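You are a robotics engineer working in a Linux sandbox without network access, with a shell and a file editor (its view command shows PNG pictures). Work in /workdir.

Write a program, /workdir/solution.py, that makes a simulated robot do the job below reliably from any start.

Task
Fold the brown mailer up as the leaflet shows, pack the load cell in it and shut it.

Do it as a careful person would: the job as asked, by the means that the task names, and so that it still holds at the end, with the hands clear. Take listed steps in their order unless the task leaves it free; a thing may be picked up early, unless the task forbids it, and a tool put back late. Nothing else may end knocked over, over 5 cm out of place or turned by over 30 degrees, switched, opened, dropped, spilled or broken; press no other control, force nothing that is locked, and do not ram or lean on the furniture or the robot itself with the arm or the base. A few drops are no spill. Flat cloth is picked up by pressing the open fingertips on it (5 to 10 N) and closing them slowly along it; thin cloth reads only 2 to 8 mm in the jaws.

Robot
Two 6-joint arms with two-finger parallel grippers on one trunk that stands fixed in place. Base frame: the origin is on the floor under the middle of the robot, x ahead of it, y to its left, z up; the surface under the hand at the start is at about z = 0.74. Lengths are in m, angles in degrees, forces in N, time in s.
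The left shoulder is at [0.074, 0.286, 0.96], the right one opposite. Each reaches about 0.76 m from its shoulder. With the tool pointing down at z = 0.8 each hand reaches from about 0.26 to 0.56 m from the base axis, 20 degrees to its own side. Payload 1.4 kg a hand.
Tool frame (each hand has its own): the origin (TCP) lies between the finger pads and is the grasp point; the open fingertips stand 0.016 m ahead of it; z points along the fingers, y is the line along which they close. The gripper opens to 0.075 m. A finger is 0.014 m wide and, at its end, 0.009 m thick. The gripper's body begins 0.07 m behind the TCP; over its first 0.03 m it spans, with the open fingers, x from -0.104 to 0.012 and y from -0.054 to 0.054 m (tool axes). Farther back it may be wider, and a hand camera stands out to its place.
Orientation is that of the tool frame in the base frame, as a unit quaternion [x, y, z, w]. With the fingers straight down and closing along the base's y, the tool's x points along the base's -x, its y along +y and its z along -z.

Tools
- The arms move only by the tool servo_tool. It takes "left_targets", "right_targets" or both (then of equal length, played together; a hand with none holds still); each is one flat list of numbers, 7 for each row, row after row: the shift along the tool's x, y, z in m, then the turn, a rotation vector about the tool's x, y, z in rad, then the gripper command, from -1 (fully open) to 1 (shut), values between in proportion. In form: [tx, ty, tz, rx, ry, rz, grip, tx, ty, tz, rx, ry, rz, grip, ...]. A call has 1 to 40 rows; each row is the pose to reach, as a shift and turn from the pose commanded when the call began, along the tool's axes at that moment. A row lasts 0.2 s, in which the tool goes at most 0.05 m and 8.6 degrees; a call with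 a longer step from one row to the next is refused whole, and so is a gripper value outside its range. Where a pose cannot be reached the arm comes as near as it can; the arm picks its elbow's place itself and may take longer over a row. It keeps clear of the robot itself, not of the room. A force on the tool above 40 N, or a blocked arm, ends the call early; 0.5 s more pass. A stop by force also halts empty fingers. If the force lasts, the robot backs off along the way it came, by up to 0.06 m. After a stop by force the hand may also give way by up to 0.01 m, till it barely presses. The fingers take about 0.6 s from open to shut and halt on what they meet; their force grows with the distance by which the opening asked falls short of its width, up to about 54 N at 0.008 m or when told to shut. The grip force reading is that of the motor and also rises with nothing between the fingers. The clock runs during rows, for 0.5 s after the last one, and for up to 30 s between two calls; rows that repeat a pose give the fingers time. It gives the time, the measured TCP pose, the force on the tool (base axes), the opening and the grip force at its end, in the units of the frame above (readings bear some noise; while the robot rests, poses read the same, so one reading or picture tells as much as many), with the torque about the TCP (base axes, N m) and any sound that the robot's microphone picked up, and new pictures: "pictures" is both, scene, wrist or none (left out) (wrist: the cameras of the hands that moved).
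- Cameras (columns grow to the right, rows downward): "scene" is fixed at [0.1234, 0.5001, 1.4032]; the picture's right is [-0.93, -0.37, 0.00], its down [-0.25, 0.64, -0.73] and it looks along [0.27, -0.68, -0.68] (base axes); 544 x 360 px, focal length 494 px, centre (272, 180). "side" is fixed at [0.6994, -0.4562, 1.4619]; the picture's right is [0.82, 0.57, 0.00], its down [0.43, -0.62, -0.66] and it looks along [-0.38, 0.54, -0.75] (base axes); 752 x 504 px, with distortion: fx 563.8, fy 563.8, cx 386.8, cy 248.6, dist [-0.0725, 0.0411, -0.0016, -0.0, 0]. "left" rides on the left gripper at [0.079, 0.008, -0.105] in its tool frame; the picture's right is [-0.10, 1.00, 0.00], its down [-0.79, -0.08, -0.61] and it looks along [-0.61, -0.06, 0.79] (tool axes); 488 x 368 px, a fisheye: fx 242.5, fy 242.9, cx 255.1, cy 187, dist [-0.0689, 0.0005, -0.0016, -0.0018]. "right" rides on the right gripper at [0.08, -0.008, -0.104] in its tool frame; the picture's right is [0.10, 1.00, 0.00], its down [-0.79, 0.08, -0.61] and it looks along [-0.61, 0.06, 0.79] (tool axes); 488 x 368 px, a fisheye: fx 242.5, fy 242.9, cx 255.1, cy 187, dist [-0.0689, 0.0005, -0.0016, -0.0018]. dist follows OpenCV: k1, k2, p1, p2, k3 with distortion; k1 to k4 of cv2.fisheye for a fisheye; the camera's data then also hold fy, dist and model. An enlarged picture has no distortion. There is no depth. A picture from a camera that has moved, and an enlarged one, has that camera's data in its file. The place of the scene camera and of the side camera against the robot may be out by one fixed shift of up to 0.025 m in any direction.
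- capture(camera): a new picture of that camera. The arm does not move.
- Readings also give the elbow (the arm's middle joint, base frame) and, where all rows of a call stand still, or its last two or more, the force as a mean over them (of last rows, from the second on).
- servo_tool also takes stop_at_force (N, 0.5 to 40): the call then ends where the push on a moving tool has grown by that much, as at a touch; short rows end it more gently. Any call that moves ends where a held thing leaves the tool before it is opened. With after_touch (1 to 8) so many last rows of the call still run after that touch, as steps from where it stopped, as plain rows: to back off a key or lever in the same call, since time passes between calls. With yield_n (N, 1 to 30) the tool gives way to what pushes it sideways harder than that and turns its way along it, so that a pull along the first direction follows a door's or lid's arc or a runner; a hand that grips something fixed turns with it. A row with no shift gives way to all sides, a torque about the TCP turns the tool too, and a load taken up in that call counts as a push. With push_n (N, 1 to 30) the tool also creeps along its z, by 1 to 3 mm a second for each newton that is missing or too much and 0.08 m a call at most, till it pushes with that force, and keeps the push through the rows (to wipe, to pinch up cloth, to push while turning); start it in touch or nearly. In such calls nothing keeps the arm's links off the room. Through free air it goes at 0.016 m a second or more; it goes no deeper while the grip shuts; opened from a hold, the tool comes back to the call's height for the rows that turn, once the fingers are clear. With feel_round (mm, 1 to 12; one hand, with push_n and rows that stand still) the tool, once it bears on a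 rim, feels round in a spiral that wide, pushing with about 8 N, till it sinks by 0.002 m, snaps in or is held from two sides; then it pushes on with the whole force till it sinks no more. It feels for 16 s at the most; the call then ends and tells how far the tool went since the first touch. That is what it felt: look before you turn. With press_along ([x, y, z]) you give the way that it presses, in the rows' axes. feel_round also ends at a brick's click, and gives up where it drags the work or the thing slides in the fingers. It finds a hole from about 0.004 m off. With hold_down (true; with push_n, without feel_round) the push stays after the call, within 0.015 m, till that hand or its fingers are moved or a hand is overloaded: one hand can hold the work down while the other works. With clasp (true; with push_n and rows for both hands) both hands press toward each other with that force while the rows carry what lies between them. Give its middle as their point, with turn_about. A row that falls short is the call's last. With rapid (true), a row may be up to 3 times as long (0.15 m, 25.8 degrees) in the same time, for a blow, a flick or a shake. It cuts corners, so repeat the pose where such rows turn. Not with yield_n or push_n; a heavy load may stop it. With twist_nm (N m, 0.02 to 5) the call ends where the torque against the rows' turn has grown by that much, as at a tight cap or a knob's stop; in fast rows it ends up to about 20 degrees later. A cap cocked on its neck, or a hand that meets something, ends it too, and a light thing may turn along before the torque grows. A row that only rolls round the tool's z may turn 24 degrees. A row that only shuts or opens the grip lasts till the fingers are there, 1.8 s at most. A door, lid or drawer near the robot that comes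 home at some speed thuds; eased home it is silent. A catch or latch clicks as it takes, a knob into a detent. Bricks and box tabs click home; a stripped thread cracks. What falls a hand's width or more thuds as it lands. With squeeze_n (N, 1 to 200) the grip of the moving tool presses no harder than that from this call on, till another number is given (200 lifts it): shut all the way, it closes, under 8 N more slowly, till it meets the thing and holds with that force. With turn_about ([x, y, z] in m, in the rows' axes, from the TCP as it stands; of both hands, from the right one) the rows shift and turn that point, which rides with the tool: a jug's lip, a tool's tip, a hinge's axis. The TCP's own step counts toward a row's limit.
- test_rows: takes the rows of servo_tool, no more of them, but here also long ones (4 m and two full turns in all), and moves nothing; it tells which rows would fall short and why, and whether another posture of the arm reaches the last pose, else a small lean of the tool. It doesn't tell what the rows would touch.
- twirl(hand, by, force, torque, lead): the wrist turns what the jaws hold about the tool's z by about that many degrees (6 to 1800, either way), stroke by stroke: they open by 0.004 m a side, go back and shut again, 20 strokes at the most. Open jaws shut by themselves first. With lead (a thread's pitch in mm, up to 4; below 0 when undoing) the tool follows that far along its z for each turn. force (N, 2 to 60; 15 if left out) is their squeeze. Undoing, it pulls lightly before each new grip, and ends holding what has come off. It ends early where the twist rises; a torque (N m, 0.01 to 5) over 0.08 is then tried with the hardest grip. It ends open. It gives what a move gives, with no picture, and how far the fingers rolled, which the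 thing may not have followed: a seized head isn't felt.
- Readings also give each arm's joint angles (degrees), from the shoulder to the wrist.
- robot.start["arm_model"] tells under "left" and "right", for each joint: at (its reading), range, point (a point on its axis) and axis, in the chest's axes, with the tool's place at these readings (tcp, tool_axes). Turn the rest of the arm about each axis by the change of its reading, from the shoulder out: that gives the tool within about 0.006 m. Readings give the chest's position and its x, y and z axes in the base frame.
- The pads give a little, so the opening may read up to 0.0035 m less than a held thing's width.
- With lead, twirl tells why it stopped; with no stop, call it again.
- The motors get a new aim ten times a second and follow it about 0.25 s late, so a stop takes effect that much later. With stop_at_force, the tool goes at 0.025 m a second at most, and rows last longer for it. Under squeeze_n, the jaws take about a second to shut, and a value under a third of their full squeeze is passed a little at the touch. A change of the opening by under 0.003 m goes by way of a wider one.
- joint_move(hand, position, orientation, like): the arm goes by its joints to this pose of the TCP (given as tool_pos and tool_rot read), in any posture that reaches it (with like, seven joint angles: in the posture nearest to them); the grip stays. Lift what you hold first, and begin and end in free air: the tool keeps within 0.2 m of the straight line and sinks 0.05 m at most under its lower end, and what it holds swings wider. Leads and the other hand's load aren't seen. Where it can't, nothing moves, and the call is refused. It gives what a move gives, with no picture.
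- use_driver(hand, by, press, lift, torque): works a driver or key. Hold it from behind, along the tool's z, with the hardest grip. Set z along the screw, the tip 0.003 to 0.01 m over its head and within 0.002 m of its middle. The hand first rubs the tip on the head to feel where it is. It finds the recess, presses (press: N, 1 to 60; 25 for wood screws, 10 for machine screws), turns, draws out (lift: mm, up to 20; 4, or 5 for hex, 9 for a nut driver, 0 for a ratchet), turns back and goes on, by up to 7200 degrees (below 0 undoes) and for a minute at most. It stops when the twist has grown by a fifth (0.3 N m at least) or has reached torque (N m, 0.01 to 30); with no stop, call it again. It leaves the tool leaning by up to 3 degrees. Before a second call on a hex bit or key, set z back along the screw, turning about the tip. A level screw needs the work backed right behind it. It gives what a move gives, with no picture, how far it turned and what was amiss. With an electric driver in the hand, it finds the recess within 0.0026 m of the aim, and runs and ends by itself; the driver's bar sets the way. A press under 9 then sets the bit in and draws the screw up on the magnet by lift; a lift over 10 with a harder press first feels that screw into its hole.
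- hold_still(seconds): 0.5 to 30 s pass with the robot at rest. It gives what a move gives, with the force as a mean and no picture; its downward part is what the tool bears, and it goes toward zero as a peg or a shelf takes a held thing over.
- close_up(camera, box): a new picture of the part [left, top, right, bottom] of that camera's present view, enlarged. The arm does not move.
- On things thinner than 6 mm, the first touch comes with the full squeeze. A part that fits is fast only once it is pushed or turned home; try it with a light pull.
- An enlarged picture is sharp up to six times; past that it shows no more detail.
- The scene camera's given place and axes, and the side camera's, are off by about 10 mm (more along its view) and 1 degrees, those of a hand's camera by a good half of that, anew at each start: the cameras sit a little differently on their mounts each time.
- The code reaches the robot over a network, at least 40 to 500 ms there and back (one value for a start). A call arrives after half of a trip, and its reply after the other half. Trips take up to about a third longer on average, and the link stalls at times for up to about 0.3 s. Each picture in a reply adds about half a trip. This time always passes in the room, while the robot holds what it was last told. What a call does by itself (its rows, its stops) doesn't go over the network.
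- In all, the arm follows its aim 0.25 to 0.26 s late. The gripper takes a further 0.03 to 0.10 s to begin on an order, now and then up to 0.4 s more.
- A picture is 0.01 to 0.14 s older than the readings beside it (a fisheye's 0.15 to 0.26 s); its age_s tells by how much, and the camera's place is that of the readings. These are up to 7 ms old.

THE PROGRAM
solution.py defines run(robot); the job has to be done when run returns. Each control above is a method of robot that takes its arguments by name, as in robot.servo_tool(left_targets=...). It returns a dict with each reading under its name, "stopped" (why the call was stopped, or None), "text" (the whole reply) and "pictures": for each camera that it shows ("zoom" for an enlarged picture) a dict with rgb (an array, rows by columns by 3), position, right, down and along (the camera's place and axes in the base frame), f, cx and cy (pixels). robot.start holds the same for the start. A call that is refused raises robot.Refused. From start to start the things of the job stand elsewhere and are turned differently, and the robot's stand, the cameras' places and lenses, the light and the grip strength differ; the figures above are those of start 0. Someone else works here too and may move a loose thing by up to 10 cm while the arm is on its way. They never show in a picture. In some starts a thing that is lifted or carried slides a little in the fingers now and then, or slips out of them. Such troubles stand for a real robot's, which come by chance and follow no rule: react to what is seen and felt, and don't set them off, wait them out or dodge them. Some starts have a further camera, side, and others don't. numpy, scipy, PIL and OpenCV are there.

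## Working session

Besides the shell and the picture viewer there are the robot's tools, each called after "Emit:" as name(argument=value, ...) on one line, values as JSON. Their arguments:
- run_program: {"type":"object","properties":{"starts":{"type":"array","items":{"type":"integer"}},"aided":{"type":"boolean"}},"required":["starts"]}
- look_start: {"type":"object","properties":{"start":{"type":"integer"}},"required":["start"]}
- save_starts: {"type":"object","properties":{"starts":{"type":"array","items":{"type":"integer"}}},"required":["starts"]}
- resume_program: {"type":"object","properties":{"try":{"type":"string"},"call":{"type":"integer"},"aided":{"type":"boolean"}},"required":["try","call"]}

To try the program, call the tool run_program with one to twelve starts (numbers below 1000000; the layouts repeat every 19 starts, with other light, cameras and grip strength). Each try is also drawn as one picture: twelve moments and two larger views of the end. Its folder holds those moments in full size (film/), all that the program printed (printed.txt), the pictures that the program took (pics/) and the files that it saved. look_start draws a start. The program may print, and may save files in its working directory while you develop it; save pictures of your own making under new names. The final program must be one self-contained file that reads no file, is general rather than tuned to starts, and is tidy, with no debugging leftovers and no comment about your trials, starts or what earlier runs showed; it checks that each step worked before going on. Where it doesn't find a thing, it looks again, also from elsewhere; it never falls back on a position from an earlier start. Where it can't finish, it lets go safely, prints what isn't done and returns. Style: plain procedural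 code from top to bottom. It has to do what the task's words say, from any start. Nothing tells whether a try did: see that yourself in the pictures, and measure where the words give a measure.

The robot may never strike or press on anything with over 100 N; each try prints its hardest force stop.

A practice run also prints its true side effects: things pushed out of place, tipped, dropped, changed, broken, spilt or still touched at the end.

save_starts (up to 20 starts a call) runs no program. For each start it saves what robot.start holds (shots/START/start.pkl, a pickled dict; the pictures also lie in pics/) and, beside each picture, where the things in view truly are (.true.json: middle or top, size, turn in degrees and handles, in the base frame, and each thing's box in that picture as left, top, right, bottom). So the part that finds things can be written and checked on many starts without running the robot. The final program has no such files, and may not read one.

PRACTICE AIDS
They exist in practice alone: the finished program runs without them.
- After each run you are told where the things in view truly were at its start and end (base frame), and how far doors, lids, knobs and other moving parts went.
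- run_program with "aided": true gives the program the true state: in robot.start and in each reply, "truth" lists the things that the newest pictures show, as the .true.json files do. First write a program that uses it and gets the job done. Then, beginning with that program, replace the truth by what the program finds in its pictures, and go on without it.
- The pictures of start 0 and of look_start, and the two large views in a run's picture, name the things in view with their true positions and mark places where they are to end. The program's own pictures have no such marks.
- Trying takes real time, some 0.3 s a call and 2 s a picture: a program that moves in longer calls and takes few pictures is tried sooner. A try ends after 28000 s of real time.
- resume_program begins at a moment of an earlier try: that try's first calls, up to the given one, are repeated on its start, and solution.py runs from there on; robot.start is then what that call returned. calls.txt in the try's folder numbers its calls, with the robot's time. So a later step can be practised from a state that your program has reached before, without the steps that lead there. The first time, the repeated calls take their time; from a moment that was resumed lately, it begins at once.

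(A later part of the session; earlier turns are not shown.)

Emit:
run_program(starts=[0,1,3,5,6,7,9,10,12,13,14,17], aided=true)

```text
start 0: the program ran to its end; ended at 1178 s after 516 calls; force stops 0; side effects: none; picture: runs/087_start0/film.png
truly, at the start (base frame, m): brown mailer middle [0.294, -0.034, 0.741], turned -102.0 degrees; load cell middle [0.368, -0.214, 0.758], turned 69.0 degrees; brown mailer inside top [0.298, -0.035, 0.743], turned -102.0 degrees; brown mailer right inner wall middle [0.262, -0.183, 0.741], turned to -0.0 degrees (shut 90.0, open 0.0); brown mailer left front ear middle [0.247, 0.067, 0.741], turned to -0.0 degrees (shut 90.0, open 0.0); red cable nut middle [0.385, -0.477, 0.897], turned -90.0 degrees; brown mailer left outer wall middle [0.315, 0.062, 0.741], turned to -0.0 degrees (shut 90.0, open 0.0); cable bushing middle [0.385, -0.477, 0.881], turned -90.0 degrees; brown mailer left wall top middle [0.321, 0.089, 0.741], turned to -0.0 degrees (shut 90.0, open 0.0); brown mailer right wall top middle [0.267, -0.157, 0.741], turned to -0.0 degrees (shut 90.0, open 0.0); blue head plate middle [0.385, -0.477, 0.869], turned -90.0 degrees; brown mailer front wall middle [0.227, -0.019, 0.741], turned to 0.0 degrees (shut 90.0, open 0.0); brown mailer left inner wall middle [0.326, 0.116, 0.741], turned to -0.0 degrees (shut 90.0, open 0.0); rubber middle [0.385, -0.477, 0.855], turned -90.0 degrees; cracked rubber middle [0.415, -0.337, 0.748], turned -90.0 degrees; brown mailer right outer wall middle [0.273, -0.13, 0.741], turned to -0.0 degrees (shut 90.0, open 0.0)
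truly, at the end (base frame, m): brown mailer middle [0.454, 0.039, 0.741], turned -98.0 degrees; load cell middle [0.449, 0.038, 0.761], turned 127.0 degrees; brown mailer inside top [0.458, 0.038, 0.743], turned -98.0 degrees; red cable nut middle [0.385, -0.477, 0.897], turned -90.0 degrees; cable bushing middle [0.385, -0.477, 0.881], turned -90.0 degrees; blue head plate middle [0.385, -0.477, 0.869], turned -90.0 degrees; rubber middle [0.385, -0.477, 0.855], turned -90.0 degrees; neck disc middle [0.385, -0.477, 0.842], turned -90.0 degrees; rubber middle [0.385, -0.477, 0.83], turned -90.0 degrees; neck disc middle [0.385, -0.477, 0.817], turned -90.0 degrees; rubber middle [0.385, -0.477, 0.805], turned -90.0 degrees; neck disc middle [0.385, -0.477, 0.792], turned -90.0 degrees; cracked rubber middle [0.415, -0.337, 0.748], turned -90.0 degrees; brown mailer left wall top middle [0.464, 0.108, 0.791], turned to 79.0 degrees (shut 90.0, open 0.0); brown mailer left front ear middle [0.438, 0.112, 0.765], turned to 89.3 degrees (shut 90.0, open 0.0); brown mailer left outer wall middle [0.464, 0.111, 0.766], turned to 89.5 degrees (shut 90.0, open 0.0)
truly, parts that move: brown mailer right inner wall turns from 90 (shut) to 0 (open) degrees: -0 at the start, -0.1 to 110.1 on the way, 99.6 at the end; brown mailer left front ear turns from 90 (shut) to 0 (open) degrees: -0 at the start, -0 to 137 on the way, 89.3 at the end; brown mailer left outer wall turns from 90 (shut) to 0 (open) degrees: -0 at the start, -0 to 90.6 on the way, 89.5 at the end; brown mailer left wall top turns from 90 (shut) to 0 (open) degrees: -0 at the start, -0.1 to 97.4 on the way, 79 at the end; brown mailer right wall top turns from 90 (shut) to 0 (open) degrees: -0 at the start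, -0.1 to 98.8 on the way, 79.4 at the end; brown mailer front wall turns from 90 (shut) to 0 (open) degrees: 0 at the start, 0 to 102.6 on the way, 88.9 at the end; brown mailer left inner wall turns from 90 (shut) to 0 (open) degrees: -0 at the start, -0.1 to 111.1 on the way, 100 at the end; brown mailer right outer wall turns from 90 (shut) to 0 (open) degrees: -0 at the start, -0 to 90.6 on the way, 89.4 at the end

start 1: the program ran to its end; ended at 1013 s after 436 calls; force stops 0; side effects: none; picture: runs/087_start1/film.png
truly, at the start (base frame, m): brown mailer middle [0.427, 0.062, 0.741], turned 29.0 degrees; load cell middle [0.379, -0.207, 0.758], turned -39.0 degrees; brown mailer inside top [0.425, 0.066, 0.743], turned 29.0 degrees; brown mailer lid middle [0.361, 0.181, 0.741], turned to -0.0 degrees (shut 90.0, open 0.0); brown mailer tuck flap middle [0.331, 0.236, 0.741], turned to -0.0 degrees (shut 90.0, open 0.0); brown mailer left lid wing middle [0.292, 0.143, 0.741], turned to 0.0 degrees (shut 90.0, open 0.0); brown mailer back wall middle [0.393, 0.122, 0.741], turned to -0.0 degrees (shut 90.0, open 0.0); brown mailer right lid wing middle [0.431, 0.219, 0.741], turned to 0.0 degrees (shut 90.0, open 0.0); brown mailer left back ear middle [0.317, 0.078, 0.741], turned to 0.0 degrees (shut 90.0, open 0.0); brown mailer right back ear middle [0.472, 0.164, 0.741], turned to 0.0 degrees (shut 90.0, open 0.0); brown mailer left front ear middle [0.381, -0.039, 0.741], turned to -0.0 degrees (shut 90.0, open 0.0); brown mailer left inner wall middle [0.293, -0.012, 0.741], turned to -0.0 degrees (shut 90.0, open 0.0); brown mailer left wall top middle [0.316, 0.002, 0.741], turned to -0.0 degrees (shut 90.0, open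 0.0); brown mailer left outer wall middle [0.341, 0.015, 0.741], turned to -0.0 degrees (shut 90.0, open 0.0); brown mailer right outer wall middle [0.512, 0.11, 0.741], turned to -0.0 degrees (shut 90.0, open 0.0); cracked rubber middle [0.515, -0.287, 0.748], turned -90.0 degrees
truly, at the end (base frame, m): brown mailer middle [0.422, 0.071, 0.741], turned -100.0 degrees; load cell middle [0.424, 0.074, 0.761], turned -11.0 degrees; red cable nut middle [0.485, -0.427, 0.897], turned -90.0 degrees; cable bushing middle [0.485, -0.427, 0.881], turned -90.0 degrees; blue head plate middle [0.485, -0.427, 0.869], turned -90.0 degrees; rubber middle [0.485, -0.427, 0.855], turned -90.0 degrees; neck disc middle [0.485, -0.427, 0.842], turned -90.0 degrees; rubber middle [0.485, -0.427, 0.83], turned -90.0 degrees; neck disc middle [0.485, -0.427, 0.817], turned -90.0 degrees; rubber middle [0.485, -0.427, 0.805], turned -90.0 degrees; neck disc middle [0.485, -0.427, 0.792], turned -90.0 degrees; rubber middle [0.485, -0.427, 0.78], turned -90.0 degrees; brown mailer left wall top middle [0.435, 0.14, 0.791], turned to 80.1 degrees (shut 90.0, open 0.0); brown mailer left front ear middle [0.409, 0.144, 0.765], turned to 89.3 degrees (shut 90.0, open 0.0); brown mailer left outer wall middle [0.435, 0.143, 0.766], turned to 89.5 degrees (shut 90.0, open 0.0); brown mailer left inner wall middle [0.434, 0.136, 0.768], turned to 99.0 degrees (shut 90.0, open 0.0)
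truly, parts that move: brown mailer lid turns from 90 (shut) to 0 (open) degrees: -0 at the start, -3 to 91.7 on the way, 91.7 at the end; brown mailer tuck flap turns from 90 (shut) to 0 (open) degrees: -0 at the start, -0 to 118 on the way, 87.8 at the end; brown mailer left lid wing turns from 90 (shut) to 0 (open) degrees: 0 at the start, -0.2 to 172 on the way, 98.3 at the end; brown mailer back wall turns from 90 (shut) to 0 (open) degrees: -0 at the start, -0 to 136.3 on the way, 91.5 at the end; brown mailer right lid wing turns from 90 (shut) to 0 (open) degrees: 0 at the start, 0 to 172 on the way, 103.3 at the end; brown mailer left back ear turns from 90 (shut) to 0 (open) degrees: 0 at the start, -2.3 to 157.8 on the way, 89.3 at the end; brown mailer right back ear turns from 90 (shut) to 0 (open) degrees: 0 at the start, -2.3 to 157 on the way, 89.3 at the end; brown mailer left front ear turns from 90 (shut) to 0 (open) degrees: -0 at the start, -0 to 136.3 on the way, 89.3 at the end

start 3: the program ran to its end; ended at 1060 s after 593 calls; force stops 0; side effects: none; picture: runs/087_start3/film.png
truly, at the start (base frame, m): brown mailer middle [0.433, 0.135, 0.741], turned -142.0 degrees; load cell middle [0.408, -0.113, 0.758], turned 3.0 degrees; brown mailer inside top [0.435, 0.132, 0.743], turned -142.0 degrees; brown mailer front wall middle [0.391, 0.188, 0.741], turned to 0.0 degrees (shut 90.0, open 0.0); brown mailer right front ear middle [0.322, 0.132, 0.741], turned to -0.0 degrees (shut 90.0, open 0.0); brown mailer right outer wall middle [0.356, 0.074, 0.741], turned to -0.0 degrees (shut 90.0, open 0.0); brown mailer left front ear middle [0.461, 0.242, 0.741], turned to -0.0 degrees (shut 90.0, open 0.0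); brown mailer right wall top middle [0.334, 0.057, 0.741], turned to -0.0 degrees (shut 90.0, open 0.0); brown mailer right inner wall middle [0.313, 0.04, 0.741], turned to -0.0 degrees (shut 90.0, open 0.0); brown mailer left outer wall middle [0.51, 0.196, 0.741], turned to -0.0 degrees (shut 90.0, open 0.0); brown mailer back wall middle [0.476, 0.081, 0.741], turned to -0.0 degrees (shut 90.0, open 0.0); brown mailer right back ear middle [0.405, 0.028, 0.741], turned to 0.0 degrees (shut 90.0, open 0.0); brown mailer left wall top middle [0.532, 0.213, 0.741], turned to -0.0 degrees (shut 90.0, open 0.0); brown mailer left back ear middle [0.544, 0.138, 0.741], turned to 0.0 degrees (shut 90.0, open 0.0); brown mailer left inner wall middle [0.553, 0.23, 0.741], turned to -0.0 degrees (shut 90.0, open 0.0); brown mailer lid middle [0.517, 0.029, 0.741], turned to -0.0 degrees (shut 90.0, open 0.0)
truly, at the end (base frame, m): brown mailer middle [0.543, 0.165, 0.741], turned -61.0 degrees; load cell middle [0.53, 0.166, 0.761], turned -51.0 degrees; brown mailer inside top [0.546, 0.167, 0.743], turned -61.0 degrees; red cable nut middle [0.435, -0.377, 0.897], turned -90.0 degrees; cable bushing middle [0.435, -0.377, 0.881], turned -90.0 degrees; blue head plate middle [0.435, -0.377, 0.869], turned -90.0 degrees; rubber middle [0.435, -0.377, 0.855], turned -90.0 degrees; neck disc middle [0.435, -0.377, 0.842], turned -90.0 degrees; rubber middle [0.435, -0.377, 0.83], turned -90.0 degrees; neck disc middle [0.435, -0.377, 0.817], turned -90.0 degrees; rubber middle [0.435, -0.377, 0.805], turned -90.0 degrees; neck disc middle [0.435, -0.377, 0.792], turned -90.0 degrees; rubber middle [0.435, -0.377, 0.78], turned -90.0 degrees; cracked rubber middle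 [0.465, -0.237, 0.748], turned -90.0 degrees; brown mailer left lid wing middle [0.514, 0.218, 0.81], turned to 96.1 degrees (shut 90.0, open 0.0); brown mailer left wall top middle [0.508, 0.226, 0.791], turned to 80.0 degrees (shut 90.0, open 0.0)
truly, parts that move: brown mailer front wall turns from 90 (shut) to 0 (open) degrees: 0 at the start, 0 to 118 on the way, 90.2 at the end; brown mailer right front ear turns from 90 (shut) to 0 (open) degrees: -0 at the start, -0 to 137.8 on the way, 89.3 at the end; brown mailer right outer wall turns from 90 (shut) to 0 (open) degrees: -0 at the start, -0 to 90.5 on the way, 89.5 at the end; brown mailer left front ear turns from 90 (shut) to 0 (open) degrees: -0 at the start, -0 to 140.5 on the way, 89.3 at the end; brown mailer right wall top turns from 90 (shut) to 0 (open) degrees: -0 at the start, -0 to 98.3 on the way, 80.2 at the end; brown mailer right inner wall turns from 90 (shut) to 0 (open) degrees: -0 at the start, -0 to 108.9 on the way, 98.8 at the end; brown mailer left outer wall turns from 90 (shut) to 0 (open) degrees: -0 at the start, -0 to 90.5 on the way, 89.5 at the end; brown mailer back wall turns from 90 (shut) to 0 (open) degrees: -0 at the start, -0 to 135.3 on the way, 91.5 at the end

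start 5: the program ran to its end; ended at 1098 s after 592 calls; force stops 0; side effects: none; picture: runs/087_start5/film.png
truly, at the start (base frame, m): brown mailer middle [0.508, 0.215, 0.741], turned -124.0 degrees; load cell middle [0.585, -0.058, 0.758], turned -114.0 degrees; brown mailer inside top [0.511, 0.213, 0.743], turned -124.0 degrees; brown mailer right front ear middle [0.403, 0.178, 0.741], turned to -0.0 degrees (shut 90.0, open 0.0); brown mailer front wall middle [0.451, 0.252, 0.741], turned to 0.0 degrees (shut 90.0, open 0.0); red cable nut middle [0.535, -0.277, 0.897], turned -90.0 degrees; cable bushing middle [0.535, -0.277, 0.881], turned -90.0 degrees; blue head plate middle [0.535, -0.277, 0.869], turned -90.0 degrees; rubber middle [0.535, -0.277, 0.855], turned -90.0 degrees; brown mailer right outer wall middle [0.454, 0.133, 0.741], turned to -0.0 degrees (shut 90.0, open 0.0); brown mailer right wall top middle [0.438, 0.11, 0.741], turned to -0.0 degrees (shut 90.0, open 0.0); neck disc middle [0.535, -0.277, 0.842], turned -90.0 degrees; brown mailer right inner wall middle [0.423, 0.087, 0.741], turned to -0.0 degrees (shut 90.0, open 0.0); rubber middle [0.535, -0.277, 0.83], turned -90.0 degrees; neck disc middle [0.535, -0.277, 0.817], turned -90.0 degrees; rubber middle [0.535, -0.277, 0.805], turned -90.0 degrees
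truly, at the end (base frame, m): brown mailer middle [0.66, 0.257, 0.741], turned -78.0 degrees; load cell middle [0.654, 0.258, 0.761], turned -89.0 degrees; brown mailer inside top [0.664, 0.258, 0.743], turned -78.0 degrees; red cable nut middle [0.535, -0.277, 0.897], turned -90.0 degrees; cable bushing middle [0.535, -0.277, 0.881], turned -90.0 degrees; blue head plate middle [0.535, -0.277, 0.869], turned -90.0 degrees; rubber middle [0.535, -0.277, 0.855], turned -90.0 degrees; neck disc middle [0.535, -0.277, 0.842], turned -90.0 degrees; rubber middle [0.535, -0.277, 0.83], turned -90.0 degrees; neck disc middle [0.535, -0.277, 0.817], turned -90.0 degrees; rubber middle [0.535, -0.277, 0.805], turned -90.0 degrees; neck disc middle [0.535, -0.277, 0.792], turned -90.0 degrees; rubber middle [0.535, -0.277, 0.78], turned -90.0 degrees; brown mailer tuck flap middle [0.617, 0.248, 0.841], turned to 44.6 degrees (shut 90.0, open 0.0); scrap tray middle [0.575, -0.422, 0.752], turned -90.0 degrees; brown mailer left front ear middle [0.616, 0.319, 0.768], turned to 89.3 degrees (shut 90.0, open 0.0)
truly, parts that move: brown mailer right front ear turns from 90 (shut) to 0 (open) degrees: -0 at the start, -0 to 137.2 on the way, 89.2 at the end; brown mailer front wall turns from 90 (shut) to 0 (open) degrees: 0 at the start, 0 to 110.7 on the way, 78.4 at the end; brown mailer right outer wall turns from 90 (shut) to 0 (open) degrees: -0 at the start, -0 to 90.5 on the way, 89.5 at the end; brown mailer right wall top turns from 90 (shut) to 0 (open) degrees: -0 at the start, -0 to 97.1 on the way, 79.5 at the end; brown mailer right inner wall turns from 90 (shut) to 0 (open) degrees: -0 at the start, -0 to 108.9 on the way, 99.5 at the end; brown mailer left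 front ear turns from 90 (shut) to 0 (open) degrees: -0 at the start, -0 to 137.4 on the way, 89.3 at the end; brown mailer left outer wall turns from 90 (shut) to 0 (open) degrees: -0 at the start, -0 to 90.6 on the way, 89.5 at the end; brown mailer back wall turns from 90 (shut) to 0 (open) degrees: -0 at the start, -0 to 137.1 on the way, 91.6 at the end

start 6: the program ran to its end; ended at 936 s after 463 calls; force stops 0; side effects: none; picture: runs/087_start6/film.png
truly, at the start (base frame, m): brown mailer middle [0.283, 0.232, 0.741], turned -118.0 degrees; load cell middle [0.393, -0.057, 0.758], turned 55.0 degrees; brown mailer inside top [0.286, 0.23, 0.743], turned -118.0 degrees; red cable nut middle [0.385, -0.327, 0.897], turned -90.0 degrees; cable bushing middle [0.385, -0.327, 0.881], turned -90.0 degrees; blue head plate middle [0.385, -0.327, 0.869], turned -90.0 degrees; rubber middle [0.385, -0.327, 0.855], turned -90.0 degrees; neck disc middle [0.385, -0.327, 0.842], turned -90.0 degrees; rubber middle [0.385, -0.327, 0.83], turned -90.0 degrees; neck disc middle [0.385, -0.327, 0.817], turned -90.0 degrees; rubber middle [0.385, -0.327, 0.805], turned -90.0 degrees; neck disc middle [0.385, -0.327, 0.792], turned -90.0 degrees; rubber middle [0.385, -0.327, 0.78], turned -90.0 degrees; scrap tray middle [0.425, -0.472, 0.752], turned -90.0 degrees; brown mailer front wall middle [0.223, 0.264, 0.741], turned to 0.0 degrees (shut 90.0, open 0.0); brown mailer left front ear middle [0.265, 0.342, 0.741], turned to -0.0 degrees (shut 90.0, open 0.0)
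truly, at the end (base frame, m): brown mailer middle [0.429, 0.17, 0.741], turned -103.0 degrees; load cell middle [0.426, 0.177, 0.761], turned 36.0 degrees; brown mailer inside top [0.433, 0.169, 0.743], turned -103.0 degrees; red cable nut middle [0.385, -0.327, 0.897], turned -90.0 degrees; cable bushing middle [0.385, -0.327, 0.881], turned -90.0 degrees; blue head plate middle [0.385, -0.327, 0.869], turned -90.0 degrees; rubber middle [0.385, -0.327, 0.855], turned -90.0 degrees; neck disc middle [0.385, -0.327, 0.842], turned -90.0 degrees; rubber middle [0.385, -0.327, 0.83], turned -90.0 degrees; neck disc middle [0.385, -0.327, 0.817], turned -90.0 degrees; rubber middle [0.385, -0.327, 0.805], turned -90.0 degrees; neck disc middle [0.385, -0.327, 0.792], turned -90.0 degrees; rubber middle [0.385, -0.327, 0.78], turned -90.0 degrees; brown mailer left wall top middle [0.445, 0.239, 0.791], turned to 79.6 degrees (shut 90.0, open 0.0); brown mailer left front ear middle [0.42, 0.244, 0.765], turned to 89.3 degrees (shut 90.0, open 0.0); brown mailer left outer wall middle [0.446, 0.242, 0.766], turned to 89.5 degrees (shut 90.0, open 0.0)
truly, parts that move: brown mailer front wall turns from 90 (shut) to 0 (open) degrees: 0 at the start, 0 to 119.2 on the way, 89 at the end; brown mailer left front ear turns from 90 (shut) to 0 (open) degrees: -0 at the start, -0 to 136.7 on the way, 89.3 at the end; brown mailer left outer wall turns from 90 (shut) to 0 (open) degrees: -0 at the start, -0.1 to 90.5 on the way, 89.5 at the end; brown mailer left wall top turns from 90 (shut) to 0 (open) degrees: -0 at the start, -0 to 96 on the way, 79.6 at the end; brown mailer left inner wall turns from 90 (shut) to 0 (open) degrees: -0 at the start, -0 to 110.8 on the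 way, 99.5 at the end; brown mailer left back ear turns from 90 (shut) to 0 (open) degrees: 0 at the start, -3.4 to 157.5 on the way, 89.3 at the end; brown mailer back wall turns from 90 (shut) to 0 (open) degrees: -0 at the start, -0 to 137.1 on the way, 91.3 at the end; brown mailer right front ear turns from 90 (shut) to 0 (open) degrees: -0 at the start, -0 to 137.9 on the way, 89.3 at the end

start 7: the program ran to its end; ended at 1210 s after 593 calls; force stops 0; side effects: none; picture: runs/087_start7/film.png
truly, at the start (base frame, m): brown mailer middle [0.331, 0.088, 0.741], turned -96.0 degrees; load cell middle [0.33, -0.127, 0.758], turned 154.0 degrees; brown mailer inside top [0.335, 0.087, 0.743], turned -96.0 degrees; brown mailer right inner wall middle [0.315, -0.064, 0.741], turned to -0.0 degrees (shut 90.0, open 0.0); brown mailer left wall top middle [0.344, 0.213, 0.741], turned to -0.0 degrees (shut 90.0, open 0.0); brown mailer left outer wall middle [0.341, 0.185, 0.741], turned to -0.0 degrees (shut 90.0, open 0.0); brown mailer left inner wall middle [0.347, 0.24, 0.741], turned to -0.0 degrees (shut 90.0, open 0.0); brown mailer right wall top middle [0.318, -0.038, 0.741], turned to -0.0 degrees (shut 90.0, open 0.0); brown mailer left front ear middle [0.274, 0.183, 0.741], turned to -0.0 degrees (shut 90.0, open 0.0); brown mailer right outer wall middle [0.321, -0.01, 0.741], turned to -0.0 degrees (shut 90.0, open 0.0); brown mailer left back ear middle [0.407, 0.169, 0.741], turned to 0.0 degrees (shut 90.0, open 0.0); brown mailer right back ear middle [0.388, -0.007, 0.741], turned to 0.0 degrees (shut 90.0, open 0.0); brown mailer right front ear middle [0.255, 0.007, 0.741], turned to -0.0 degrees (shut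 90.0, open 0.0); cracked rubber middle [0.415, -0.187, 0.748], turned -90.0 degrees; brown mailer front wall middle [0.263, 0.095, 0.741], turned to 0.0 degrees (shut 90.0, open 0.0); brown mailer back wall middle [0.399, 0.08, 0.741], turned to -0.0 degrees (shut 90.0, open 0.0)
truly, at the end (base frame, m): brown mailer middle [0.413, 0.163, 0.741], turned -99.0 degrees; brown mailer inside top [0.417, 0.162, 0.743], turned -99.0 degrees; red cable nut middle [0.385, -0.327, 0.897], turned -90.0 degrees; cable bushing middle [0.385, -0.327, 0.881], turned -90.0 degrees; blue head plate middle [0.385, -0.327, 0.869], turned -90.0 degrees; rubber middle [0.385, -0.327, 0.855], turned -90.0 degrees; neck disc middle [0.385, -0.327, 0.842], turned -90.0 degrees; rubber middle [0.385, -0.327, 0.83], turned -90.0 degrees; neck disc middle [0.385, -0.327, 0.817], turned -90.0 degrees; neck disc middle [0.385, -0.327, 0.792], turned -90.0 degrees; brown mailer left wall top middle [0.424, 0.232, 0.791], turned to 78.7 degrees (shut 90.0, open 0.0); brown mailer left front ear middle [0.396, 0.236, 0.766], turned to 89.3 degrees (shut 90.0, open 0.0); brown mailer left outer wall middle [0.424, 0.235, 0.766], turned to 89.5 degrees (shut 90.0, open 0.0); brown mailer left inner wall middle [0.423, 0.228, 0.768], turned to 100.3 degrees (shut 90.0, open 0.0); brown mailer left lid wing middle [0.423, 0.222, 0.771], turned to 97.7 degrees (shut 90.0, open 0.0); brown mailer front wall middle [0.367, 0.17, 0.765], turned to 84.5 degrees (shut 90.0, open 0.0)
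truly, parts that move: brown mailer right inner wall turns from 90 (shut) to 0 (open) degrees: -0 at the start, -0 to 110.6 on the way, 99.1 at the end; brown mailer left wall top turns from 90 (shut) to 0 (open) degrees: -0 at the start, -0 to 95.6 on the way, 78.7 at the end; brown mailer left outer wall turns from 90 (shut) to 0 (open) degrees: -0 at the start, -0 to 90.6 on the way, 89.5 at the end; brown mailer left inner wall turns from 90 (shut) to 0 (open) degrees: -0 at the start, -0 to 109.9 on the way, 100.3 at the end; brown mailer right wall top turns from 90 (shut) to 0 (open) degrees: -0 at the start, -0 to 97.1 on the way, 79.9 at the end; brown mailer left front ear turns from 90 (shut) to 0 (open) degrees: -0 at the start, -0 to 137.3 on the way, 89.3 at the end; brown mailer right outer wall turns from 90 (shut) to 0 (open) degrees: -0 at the start, -0 to 90.5 on the way, 89.5 at the end; brown mailer left back ear turns from 90 (shut) to 0 (open) degrees: 0 at the start, -2.3 to 154 on the way, 89.3 at the end

start 9: the program ran to its end; ended at 1196 s after 609 calls; force stops 0; side effects: none; picture: runs/087_start9/film.png
truly, at the start (base frame, m): brown mailer middle [0.247, 0.026, 0.741], turned -53.0 degrees; load cell middle [0.415, -0.17, 0.758], turned 161.0 degrees; brown mailer inside top [0.25, 0.028, 0.743], turned -53.0 degrees; brown mailer back wall middle [0.302, 0.067, 0.741], turned to -0.0 degrees (shut 90.0, open 0.0); brown mailer lid middle [0.356, 0.107, 0.741], turned to -0.0 degrees (shut 90.0, open 0.0); brown mailer right inner wall middle [0.338, -0.097, 0.741], turned to -0.0 degrees (shut 90.0, open 0.0); brown mailer left lid wing middle [0.309, 0.171, 0.741], turned to 0.0 degrees (shut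 90.0, open 0.0); brown mailer left back ear middle [0.248, 0.137, 0.741], turned to 0.0 degrees (shut 90.0, open 0.0); brown mailer right lid wing middle [0.403, 0.044, 0.741], turned to 0.0 degrees (shut 90.0, open 0.0); brown mailer right back ear middle [0.353, -0.005, 0.741], turned to 0.0 degrees (shut 90.0, open 0.0); brown mailer right wall top middle [0.322, -0.075, 0.741], turned to -0.0 degrees (shut 90.0, open 0.0); brown mailer tuck flap middle [0.406, 0.145, 0.741], turned to -0.0 degrees (shut 90.0, open 0.0); brown mailer right outer wall middle [0.306, -0.053, 0.741], turned to -0.0 degrees (shut 90.0, open 0.0); brown mailer left outer wall middle [0.188, 0.105, 0.741], turned to -0.0 degrees (shut 90.0, open 0.0); brown mailer right front ear middle [0.246, -0.085, 0.741], turned to -0.0 degrees (shut 90.0, open 0.0); brown mailer left wall top middle [0.172, 0.127, 0.741], turned to -0.0 degrees (shut 90.0, open 0.0)
truly, at the end (base frame, m): brown mailer middle [0.509, 0.018, 0.741], turned -93.0 degrees; load cell middle [0.505, 0.018, 0.761], turned 139.0 degrees; brown mailer inside top [0.513, 0.018, 0.743], turned -93.0 degrees; red cable nut middle [0.385, -0.477, 0.897], turned -90.0 degrees; cable bushing middle [0.385, -0.477, 0.881], turned -90.0 degrees; blue head plate middle [0.385, -0.477, 0.869], turned -90.0 degrees; rubber middle [0.385, -0.477, 0.855], turned -90.0 degrees; neck disc middle [0.385, -0.477, 0.842], turned -90.0 degrees; rubber middle [0.385, -0.477, 0.83], turned -90.0 degrees; neck disc middle [0.385, -0.477, 0.817], turned -90.0 degrees; rubber middle [0.385, -0.477, 0.805], turned -90.0 degrees; neck disc middle [0.385, -0.477, 0.792], turned -90.0 degrees; rubber middle [0.385, -0.477, 0.78], turned -90.0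 degrees; cracked rubber middle [0.415, -0.337, 0.748], turned -90.0 degrees; scrap tray middle [0.425, -0.622, 0.752], turned -90.0 degrees; brown mailer left front ear middle [0.483, 0.089, 0.767], turned to 89.2 degrees (shut 90.0, open 0.0)
truly, parts that move: brown mailer back wall turns from 90 (shut) to 0 (open) degrees: -0 at the start, -0 to 135.9 on the way, 91.6 at the end; brown mailer lid turns from 90 (shut) to 0 (open) degrees: -0 at the start, -2.9 to 84.6 on the way, 50.7 at the end; brown mailer right inner wall turns from 90 (shut) to 0 (open) degrees: -0 at the start, -0 to 110 on the way, 98.6 at the end; brown mailer left lid wing turns from 90 (shut) to 0 (open) degrees: 0 at the start, -0.3 to 172 on the way, 97.3 at the end; brown mailer left back ear turns from 90 (shut) to 0 (open) degrees: 0 at the start, -1.9 to 154.1 on the way, 89.3 at the end; brown mailer right lid wing turns from 90 (shut) to 0 (open) degrees: 0 at the start, 0 to 172 on the way, 103.2 at the end; brown mailer right back ear turns from 90 (shut) to 0 (open) degrees: 0 at the start, -1.9 to 158.2 on the way, 89.3 at the end; brown mailer right wall top turns from 90 (shut) to 0 (open) degrees: -0 at the start, -0 to 97.6 on the way, 80.4 at the end

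start 10: the program ran to its end; ended at 992 s after 548 calls; force stops 0; side effects: none; picture: runs/087_start10/film.png
truly, at the start (base frame, m): brown mailer middle [0.4, 0.043, 0.741], turned -73.0 degrees; load cell middle [0.547, -0.141, 0.758], turned 27.0 degrees; brown mailer inside top [0.404, 0.044, 0.743], turned -73.0 degrees; brown mailer left front ear middle [0.31, 0.108, 0.741], turned to -0.0 degrees (shut 90.0, open 0.0); red cable nut middle [0.435, -0.377, 0.897], turned -90.0 degrees; brown mailer left outer wall middle [0.371, 0.137, 0.741], turned to -0.0 degrees (shut 90.0, open 0.0); cable bushing middle [0.435, -0.377, 0.881], turned -90.0 degrees; brown mailer left wall top middle [0.363, 0.163, 0.741], turned to -0.0 degrees (shut 90.0, open 0.0); brown mailer front wall middle [0.335, 0.023, 0.741], turned to 0.0 degrees (shut 90.0, open 0.0); blue head plate middle [0.435, -0.377, 0.869], turned -90.0 degrees; brown mailer left inner wall middle [0.355, 0.189, 0.741], turned to -0.0 degrees (shut 90.0, open 0.0); rubber middle [0.435, -0.377, 0.855], turned -90.0 degrees; neck disc middle [0.435, -0.377, 0.842], turned -90.0 degrees; brown mailer left back ear middle [0.438, 0.148, 0.741], turned to 0.0 degrees (shut 90.0, open 0.0); rubber middle [0.435, -0.377, 0.83], turned -90.0 degrees; brown mailer back wall middle [0.466, 0.064, 0.741], turned to -0.0 degrees (shut 90.0, open 0.0)
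truly, at the end (base frame, m): brown mailer middle [0.603, 0.204, 0.741], turned -54.0 degrees; load cell middle [0.583, 0.201, 0.761], turned 49.0 degrees; brown mailer inside top [0.606, 0.206, 0.743], turned -54.0 degrees; red cable nut middle [0.435, -0.377, 0.897], turned -90.0 degrees; cable bushing middle [0.435, -0.377, 0.881], turned -90.0 degrees; blue head plate middle [0.435, -0.377, 0.869], turned -90.0 degrees; rubber middle [0.435, -0.377, 0.855], turned -90.0 degrees; neck disc middle [0.435, -0.377, 0.842], turned -90.0 degrees; rubber middle [0.435, -0.377, 0.83], turned -90.0 degrees; neck disc middle [0.435, -0.377, 0.817], turned -90.0 degrees; rubber middle [0.435, -0.377, 0.805], turned -90.0 degrees; neck disc middle [0.435, -0.377, 0.792], turned -90.0 degrees; rubber middle [0.435, -0.377, 0.78], turned -90.0 degrees; cracked rubber middle [0.465, -0.237, 0.748], turned -90.0 degrees; scrap tray middle [0.475, -0.522, 0.752], turned -90.0 degrees; brown mailer left lid wing middle [0.566, 0.251, 0.804], turned to 96.4 degrees (shut 90.0, open 0.0)
truly, parts that move: brown mailer left front ear turns from 90 (shut) to 0 (open) degrees: -0 at the start, -0 to 138.3 on the way, 89.3 at the end; brown mailer left outer wall turns from 90 (shut) to 0 (open) degrees: -0 at the start, -0 to 90.6 on the way, 89.5 at the end; brown mailer left wall top turns from 90 (shut) to 0 (open) degrees: -0 at the start, -0 to 96.3 on the way, 78.6 at the end; brown mailer front wall turns from 90 (shut) to 0 (open) degrees: 0 at the start, 0 to 96 on the way, 84.1 at the end; brown mailer left inner wall turns from 90 (shut) to 0 (open) degrees: -0 at the start, -0 to 110.7 on the way, 100.4 at the end; brown mailer left back ear turns from 90 (shut) to 0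 (open) degrees: 0 at the start, -1.6 to 153.5 on the way, 89.3 at the end; brown mailer back wall turns from 90 (shut) to 0 (open) degrees: -0 at the start, -0 to 135.6 on the way, 91.1 at the end; brown mailer left lid wing turns from 90 (shut) to 0 (open) degrees: 0 at the start, 0 to 172 on the way, 96.4 at the end

start 12: the program ran to its end; ended at 856 s after 441 calls; force stops 0; side effects: none; picture: runs/087_start12/film.png
truly, at the start (base frame, m): brown mailer middle [0.39, 0.06, 0.741], turned -1.0 degrees; load cell middle [0.379, -0.176, 0.758], turned -19.0 degrees; brown mailer inside top [0.39, 0.064, 0.743], turned -1.0 degrees; brown mailer left back ear middle [0.303, 0.128, 0.741], turned to 0.0 degrees (shut 90.0, open 0.0); brown mailer left outer wall middle [0.292, 0.061, 0.741], turned to -0.0 degrees (shut 90.0, open 0.0); brown mailer left wall top middle [0.265, 0.062, 0.741], turned to -0.0 degrees (shut 90.0, open 0.0); brown mailer back wall middle [0.391, 0.128, 0.741], turned to -0.0 degrees (shut 90.0, open 0.0); brown mailer left inner wall middle [0.238, 0.062, 0.741], turned to -0.0 degrees (shut 90.0, open 0.0); brown mailer left lid wing middle [0.313, 0.197, 0.741], turned to 0.0 degrees (shut 90.0, open 0.0); brown mailer left front ear middle [0.301, -0.006, 0.741], turned to -0.0 degrees (shut 90.0, open 0.0); brown mailer lid middle [0.393, 0.195, 0.741], turned to -0.0 degrees (shut 90.0, open 0.0); brown mailer front wall middle [0.389, -0.008, 0.741], turned to 0.0 degrees (shut 90.0, open 0.0); brown mailer right back ear middle [0.48, 0.125, 0.741], turned to 0.0 degrees (shut 90.0, open 0.0); cracked rubber middle [0.515, -0.287, 0.748], turned -90.0 degrees; brown mailer tuck flap middle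 [0.394, 0.258, 0.741], turned to -0.0 degrees (shut 90.0, open 0.0); brown mailer right front ear middle [0.478, -0.008, 0.741], turned to -0.0 degrees (shut 90.0, open 0.0)
truly, at the end (base frame, m): brown mailer middle [0.431, 0.07, 0.741], turned -93.0 degrees; load cell middle [0.424, 0.077, 0.761], turned 41.0 degrees; brown mailer inside top [0.435, 0.069, 0.743], turned -93.0 degrees; red cable nut middle [0.485, -0.427, 0.897], turned -90.0 degrees; cable bushing middle [0.485, -0.427, 0.881], turned -90.0 degrees; blue head plate middle [0.485, -0.427, 0.869], turned -90.0 degrees; rubber middle [0.485, -0.427, 0.855], turned -90.0 degrees; neck disc middle [0.485, -0.427, 0.842], turned -90.0 degrees; rubber middle [0.485, -0.427, 0.83], turned -90.0 degrees; neck disc middle [0.485, -0.427, 0.817], turned -90.0 degrees; rubber middle [0.485, -0.427, 0.805], turned -90.0 degrees; neck disc middle [0.485, -0.427, 0.792], turned -90.0 degrees; rubber middle [0.485, -0.427, 0.78], turned -90.0 degrees; brown mailer left wall top middle [0.435, 0.14, 0.791], turned to 80.3 degrees (shut 90.0, open 0.0); brown mailer left front ear middle [0.409, 0.141, 0.765], turned to 89.3 degrees (shut 90.0, open 0.0); brown mailer left outer wall middle [0.435, 0.143, 0.766], turned to 89.5 degrees (shut 90.0, open 0.0)
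truly, parts that move: brown mailer left back ear turns from 90 (shut) to 0 (open) degrees: 0 at the start, -3.3 to 157.4 on the way, 89.3 at the end; brown mailer left outer wall turns from 90 (shut) to 0 (open) degrees: -0 at the start, -0 to 90.6 on the way, 89.5 at the end; brown mailer left wall top turns from 90 (shut) to 0 (open) degrees: -0 at the start, -0.1 to 96.9 on the way, 80.3 at the end; brown mailer back wall turns from 90 (shut) to 0 (open) degrees: -0 at the start, -0 to 137 on the way, 91.5 at the end; brown mailer left inner wall turns from 90 (shut) to 0 (open) degrees: -0 at the start, -0.1 to 106.2 on the way, 98.7 at the end; brown mailer left lid wing turns from 90 (shut) to 0 (open) degrees: 0 at the start, -0.1 to 172 on the way, 96.2 at the end; brown mailer left front ear turns from 90 (shut) to 0 (open) degrees: -0 at the start, -0 to 136.4 on the way, 89.3 at the end; brown mailer lid turns from 90 (shut) to 0 (open) degrees: -0 at the start, -1.7 to 91.7 on the way, 91.7 at the end

start 13: the program ran to its end; ended at 1050 s after 459 calls; force stops 0; side effects: none; picture: runs/087_start13/film.png
truly, at the start (base frame, m): brown mailer middle [0.402, 0.144, 0.741], turned 158.0 degrees; load cell middle [0.577, -0.107, 0.758], turned 45.0 degrees; brown mailer inside top [0.401, 0.141, 0.743], turned 158.0 degrees; brown mailer right outer wall middle [0.311, 0.181, 0.741], turned to -0.0 degrees (shut 90.0, open 0.0); brown mailer right front ear middle [0.345, 0.24, 0.741], turned to -0.0 degrees (shut 90.0, open 0.0); brown mailer right wall top middle [0.285, 0.192, 0.741], turned to -0.0 degrees (shut 90.0, open 0.0); brown mailer front wall middle [0.428, 0.207, 0.741], turned to 0.0 degrees (shut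 90.0, open 0.0); brown mailer right inner wall middle [0.26, 0.202, 0.741], turned to -0.0 degrees (shut 90.0, open 0.0); brown mailer right back ear middle [0.295, 0.116, 0.741], turned to 0.0 degrees (shut 90.0, open 0.0); red cable nut middle [0.485, -0.327, 0.897], turned -90.0 degrees; cable bushing middle [0.485, -0.327, 0.881], turned -90.0 degrees; brown mailer back wall middle [0.376, 0.081, 0.741], turned to -0.0 degrees (shut 90.0, open 0.0); blue head plate middle [0.485, -0.327, 0.869], turned -90.0 degrees; rubber middle [0.485, -0.327, 0.855], turned -90.0 degrees; neck disc middle [0.485, -0.327, 0.842], turned -90.0 degrees; rubber middle [0.485, -0.327, 0.83], turned -90.0 degrees
truly, at the end (base frame, m): brown mailer middle [0.455, 0.168, 0.741], turned -95.0 degrees; load cell middle [0.449, 0.176, 0.761], turned 68.0 degrees; brown mailer inside top [0.459, 0.168, 0.743], turned -95.0 degrees; red cable nut middle [0.485, -0.327, 0.897], turned -90.0 degrees; cable bushing middle [0.485, -0.327, 0.881], turned -90.0 degrees; blue head plate middle [0.485, -0.327, 0.869], turned -90.0 degrees; rubber middle [0.485, -0.327, 0.855], turned -90.0 degrees; neck disc middle [0.485, -0.327, 0.842], turned -90.0 degrees; rubber middle [0.485, -0.327, 0.83], turned -90.0 degrees; neck disc middle [0.485, -0.327, 0.817], turned -90.0 degrees; rubber middle [0.485, -0.327, 0.805], turned -90.0 degrees; brown mailer left wall top middle [0.461, 0.238, 0.791], turned to 79.6 degrees (shut 90.0, open 0.0); neck disc middle [0.485, -0.327, 0.792], turned -90.0 degrees; brown mailer left front ear middle [0.434, 0.24, 0.766], turned to 89.3 degrees (shut 90.0, open 0.0); rubber middle [0.485, -0.327, 0.78], turned -90.0 degrees; brown mailer left outer wall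 middle [0.461, 0.241, 0.766], turned to 89.5 degrees (shut 90.0, open 0.0)
truly, parts that move: brown mailer right outer wall turns from 90 (shut) to 0 (open) degrees: -0 at the start, -0 to 90.6 on the way, 89.4 at the end; brown mailer right front ear turns from 90 (shut) to 0 (open) degrees: -0 at the start, -0 to 138.4 on the way, 89.3 at the end; brown mailer right wall top turns from 90 (shut) to 0 (open) degrees: -0 at the start, -0 to 94.8 on the way, 78.1 at the end; brown mailer front wall turns from 90 (shut) to 0 (open) degrees: 0 at the start, 0 to 95.8 on the way, 84.8 at the end; brown mailer right inner wall turns from 90 (shut) to 0 (open) degrees: -0 at the start, -0 to 108.1 on the way, 100.9 at the end; brown mailer right back ear turns from 90 (shut) to 0 (open) degrees: 0 at the start, -2.6 to 159 on the way, 89.2 at the end; brown mailer back wall turns from 90 (shut) to 0 (open) degrees: -0 at the start, -0.1 to 136.5 on the way, 91.6 at the end; brown mailer left outer wall turns from 90 (shut) to 0 (open) degrees: -0 at the start, -0 to 90.6 on the way, 89.5 at the end

start 14: the program ran to its end; ended at 479 s after 168 calls; force stops 0; side effects: none; picture: runs/087_start14/film.png
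truly, at the start (base frame, m): brown mailer middle [0.245, 0.207, 0.741], turned -67.0 degrees; load cell middle [0.437, -0.001, 0.758], turned -148.0 degrees; brown mailer inside top [0.249, 0.209, 0.743], turned -67.0 degrees; red cable nut middle [0.385, -0.277, 0.897], turned -90.0 degrees; cable bushing middle [0.385, -0.277, 0.881], turned -90.0 degrees; blue head plate middle [0.385, -0.277, 0.869], turned -90.0 degrees; rubber middle [0.385, -0.277, 0.855], turned -90.0 degrees; neck disc middle [0.385, -0.277, 0.842], turned -90.0 degrees; rubber middle [0.385, -0.277, 0.83], turned -90.0 degrees; neck disc middle [0.385, -0.277, 0.817], turned -90.0 degrees; rubber middle [0.385, -0.277, 0.805], turned -90.0 degrees; neck disc middle [0.385, -0.277, 0.792], turned -90.0 degrees; rubber middle [0.385, -0.277, 0.78], turned -90.0 degrees; brown mailer left lid wing middle [0.338, 0.334, 0.741], turned to 0.0 degrees (shut 90.0, open 0.0); scrap tray middle [0.425, -0.422, 0.752], turned -90.0 degrees; brown mailer left back ear middle [0.271, 0.315, 0.741], turned to 0.0 degrees (shut 90.0, open 0.0)
truly, at the end (base frame, m): brown mailer middle [0.321, 0.205, 0.742], turned -72.0 degrees; load cell middle [0.483, -0.038, 0.758], turned 180.0 degrees; brown mailer inside top [0.325, 0.207, 0.743], turned -72.0 degrees; red cable nut middle [0.385, -0.277, 0.897], turned -90.0 degrees; cable bushing middle [0.385, -0.277, 0.881], turned -90.0 degrees; blue head plate middle [0.385, -0.277, 0.869], turned -90.0 degrees; rubber middle [0.385, -0.277, 0.855], turned -90.0 degrees; neck disc middle [0.385, -0.277, 0.842], turned -90.0 degrees; rubber middle [0.385, -0.277, 0.83], turned -90.0 degrees; neck disc middle [0.385, -0.277, 0.817], turned -90.0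 degrees; rubber middle [0.385, -0.277, 0.805], turned -90.0 degrees; neck disc middle [0.385, -0.277, 0.792], turned -90.0 degrees; brown mailer left inner wall middle [0.274, 0.351, 0.742], turned to 0.0 degrees (shut 90.0, open 0.0); brown mailer left wall top middle [0.282, 0.325, 0.742], turned to 0.0 degrees (shut 90.0, open 0.0); brown mailer left front ear middle [0.237, 0.271, 0.758], turned to -0.0 degrees (shut 90.0, open 0.0); brown mailer left outer wall middle [0.291, 0.299, 0.742], turned to 0.0 degrees (shut 90.0, open 0.0)
truly, parts that move: brown mailer left lid wing turns from 90 (shut) to 0 (open) degrees: 0 at the start, 0 to 0.1 on the way, 0.1 at the end; brown mailer left back ear turns from 90 (shut) to 0 (open) degrees: 0 at the start, 0 to 0.2 on the way, 0.1 at the end; brown mailer left wall top turns from 90 (shut) to 0 (open) degrees: -0 at the start, -0 to -0 on the way, 0 at the end; brown mailer back wall turns from 90 (shut) to 0 (open) degrees: -0 at the start, -0 to 0.1 on the way, -0 at the end; brown mailer left outer wall turns from 90 (shut) to 0 (open) degrees: -0 at the start, -0 to 0.2 on the way, 0 at the end; brown mailer lid turns from 90 (shut) to 0 (open) degrees: -0 at the start, -0 to -0 on the way, 0 at the end; brown mailer left inner wall turns from 90 (shut) to 0 (open) degrees: -0 at the start, -0 to -0 on the way, 0 at the end; brown mailer right back ear turns from 90 (shut) to 0 (open) degrees: 0 at the start, 0 to 0.5 on the way, 0.5 at the end

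start 17: the program ran to its end; ended at 743 s after 281 calls; force stops 1, the hardest at 40 N; side effects: none; picture: runs/087_start17/film.png
truly, at the start (base frame, m): brown mailer middle [0.491, 0.187, 0.741], turned 132.0 degrees; load cell middle [0.59, -0.086, 0.758], turned -166.0 degrees; brown mailer inside top [0.488, 0.184, 0.743], turned 132.0 degrees; red cable nut middle [0.485, -0.277, 0.897], turned -90.0 degrees; cable bushing middle [0.485, -0.277, 0.881], turned -90.0 degrees; blue head plate middle [0.485, -0.277, 0.869], turned -90.0 degrees; rubber middle [0.485, -0.277, 0.855], turned -90.0 degrees; neck disc middle [0.485, -0.277, 0.842], turned -90.0 degrees; rubber middle [0.485, -0.277, 0.83], turned -90.0 degrees; neck disc middle [0.485, -0.277, 0.817], turned -90.0 degrees; brown mailer right back ear middle [0.383, 0.209, 0.741], turned to 0.0 degrees (shut 90.0, open 0.0); brown mailer right inner wall middle [0.39, 0.301, 0.741], turned to -0.0 degrees (shut 90.0, open 0.0); rubber middle [0.485, -0.277, 0.805], turned -90.0 degrees; brown mailer right lid wing middle [0.337, 0.156, 0.741], turned to 0.0 degrees (shut 90.0, open 0.0); brown mailer right wall top middle [0.408, 0.281, 0.741], turned to -0.0 degrees (shut 90.0, open 0.0); neck disc middle [0.485, -0.277, 0.792], turned -90.0 degrees
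truly, at the end (base frame, m): brown mailer middle [0.417, 0.04, 0.741], turned 6.0 degrees; load cell middle [0.59, -0.086, 0.758], turned -166.0 degrees; brown mailer inside top [0.416, 0.044, 0.743], turned 6.0 degrees; red cable nut middle [0.485, -0.277, 0.897], turned -90.0 degrees; cable bushing middle [0.485, -0.277, 0.881], turned -90.0 degrees; blue head plate middle [0.485, -0.277, 0.869], turned -90.0 degrees; rubber middle [0.485, -0.277, 0.855], turned -90.0 degrees; neck disc middle [0.485, -0.277, 0.842], turned -90.0 degrees; rubber middle [0.485, -0.277, 0.83], turned -90.0 degrees; neck disc middle [0.485, -0.277, 0.817], turned -90.0 degrees; brown mailer tuck flap middle [0.41, 0.116, 0.893], turned to 0.4 degrees (shut 90.0, open 0.0); rubber middle [0.485, -0.277, 0.805], turned -90.0 degrees; neck disc middle [0.485, -0.277, 0.792], turned -90.0 degrees; rubber middle [0.485, -0.277, 0.78], turned -90.0 degrees; brown mailer left lid wing middle [0.332, 0.095, 0.831], turned to 1.3 degrees (shut 90.0, open 0.0); brown mailer lid middle [0.411, 0.103, 0.831], turned to -0.5 degrees (shut 90.0, open 0.0)
truly, parts that move: brown mailer right back ear turns from 90 (shut) to 0 (open) degrees: 0 at the start, -1.3 to 0.5 on the way, -1.3 at the end; brown mailer right inner wall turns from 90 (shut) to 0 (open) degrees: -0 at the start, -0 to -0 on the way, -0 at the end; brown mailer right lid wing turns from 90 (shut) to 0 (open) degrees: 0 at the start, 0 to 0.1 on the way, 0.1 at the end; brown mailer right wall top turns from 90 (shut) to 0 (open) degrees: -0 at the start, -0.1 to -0 on the way, -0.1 at the end; brown mailer right outer wall turns from 90 (shut) to 0 (open) degrees: -0 at the start, -0 to 1 on the way, 0.1 at the end; brown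 mailer back wall turns from 90 (shut) to 0 (open) degrees: -0 at the start, -0 to 135.4 on the way, 78.4 at the end; brown mailer front wall turns from 90 (shut) to 0 (open) degrees: 0 at the start, 0 to 117.3 on the way, 47.9 at the end; brown mailer lid turns from 90 (shut) to 0 (open) degrees: -0 at the start, -0.9 to 9.5 on the way, -0.5 at the end
```

```bash
cd /workdir; for n in 0 1 3 5 6 7 9 10 12 13 14 17; do echo "## $n: $(grep -E '^== ' runs/087_start$n/out.txt | sed -E 's/.*call ([0-9]+).*/\1/' | tr '\n' ' ')"; grep -E '^(>>|FAILED|CRASH|DONE|Runt)' runs/087_start$n/out.txt | cut -c1-110; done
```

```text
## 0: 0 10 39 55 123 176 202 222 244 258 307 353 372 489 
DONE t 1177.7
## 1: 0 10 39 55 100 139 165 185 207 219 264 293 315 409 
DONE t 1012.6
## 3: 0 10 39 63 108 147 173 193 215 227 275 322 341 
>> 446 Trying to shut the lid: the lid does not stay shut.
>> 483 Trying to shut the lid: the lid does not stay shut.
>> 518 Trying to shut the lid: the lid does not stay shut.
>> 551 Trying to shut the lid: the lid does not stay shut.
>> 588 Trying to shut the lid: the lid does not stay shut.
FAILED 12
## 5: 0 10 39 63 108 147 166 186 208 220 268 315 334 
>> 445 Trying to shut the lid: the lid does not stay shut.
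>> 480 Trying to shut the lid: the lid does not stay shut.
>> 517 Trying to shut the lid: the lid does not stay shut.
>> 552 Trying to shut the lid: the lid does not stay shut.
>> 587 Trying to shut the lid: the lid does not stay shut.
FAILED 12
## 6: 0 10 39 55 100 149 162 182 204 218 270 319 338 436 
DONE t 935.9
## 7: 0 10 39 55 112 151 164 184 206 218 268 343 365 539 
>> 466 Trying to shut the lid: the lid does not stay shut.
>> 561 Trying to square the front wall: the box is not square and shut.
DONE t 1209.8
## 9: 0 10 39 55 111 150 176 200 222 234 281 329 348 
>> 462 Trying to shut the lid: the lid does not stay shut.
>> 506 Trying to shut the lid: the lid does not stay shut.
>> 552 Trying to shut the lid: the lid does not stay shut.
>> 605 Trying to shut the lid: the lid does not stay shut.
CRASH     reply = note(S['robot'].servo_tool(pictures='none', **targets, **options))
RuntimeError: budget
## 10: 0 10 39 55 89 128 154 174 196 208 258 288 310 
>> 409 Trying to shut the lid: the lid does not stay shut.
>> 444 Trying to shut the lid: the lid does not stay shut.
>> 478 Trying to shut the lid: the lid does not stay shut.
>> 512 Trying to shut the lid: the lid does not stay shut.
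>> 546 Trying to shut the lid: the lid does not stay shut.
FAILED 12
## 12: 0 10 39 55 89 128 154 174 196 208 256 303 322 414 
DONE t 855.7
## 13: 0 10 39 43 77 130 156 176 198 210 259 306 325 432 
DONE t 1050.0
## 14: 0 10 39 55 155 
>> 155 Trying to raise the back wall: no hand reaches the front wall.
>> 160 Trying to raise the back wall: no hand reaches the front wall.
>> 162 Trying to raise the back wall: no hand reaches the front wall.
>> 164 Trying to raise the back wall: no hand reaches the front wall.
>> 166 Trying to raise the back wall: no hand reaches the front wall.
FAILED 4
## 17: 0 10 39 43 93 142 
>> 74 Trying to raise the front wall: stopped in row 4 (left hand): the force on the tool passed its limit at 
>> 166 Trying to turn the mailer to face the robot: the mailer does not come to its place.
>> 195 Trying to turn the mailer to face the robot: the mailer does not come to its place.
>> 221 Trying to turn the mailer to face the robot: the mailer does not come to its place.
>> 247 Trying to turn the mailer to face the robot: the mailer does not come to its place.
>> 276 Trying to turn the mailer to face the robot: the mailer does not come to its place.
FAILED 5
```

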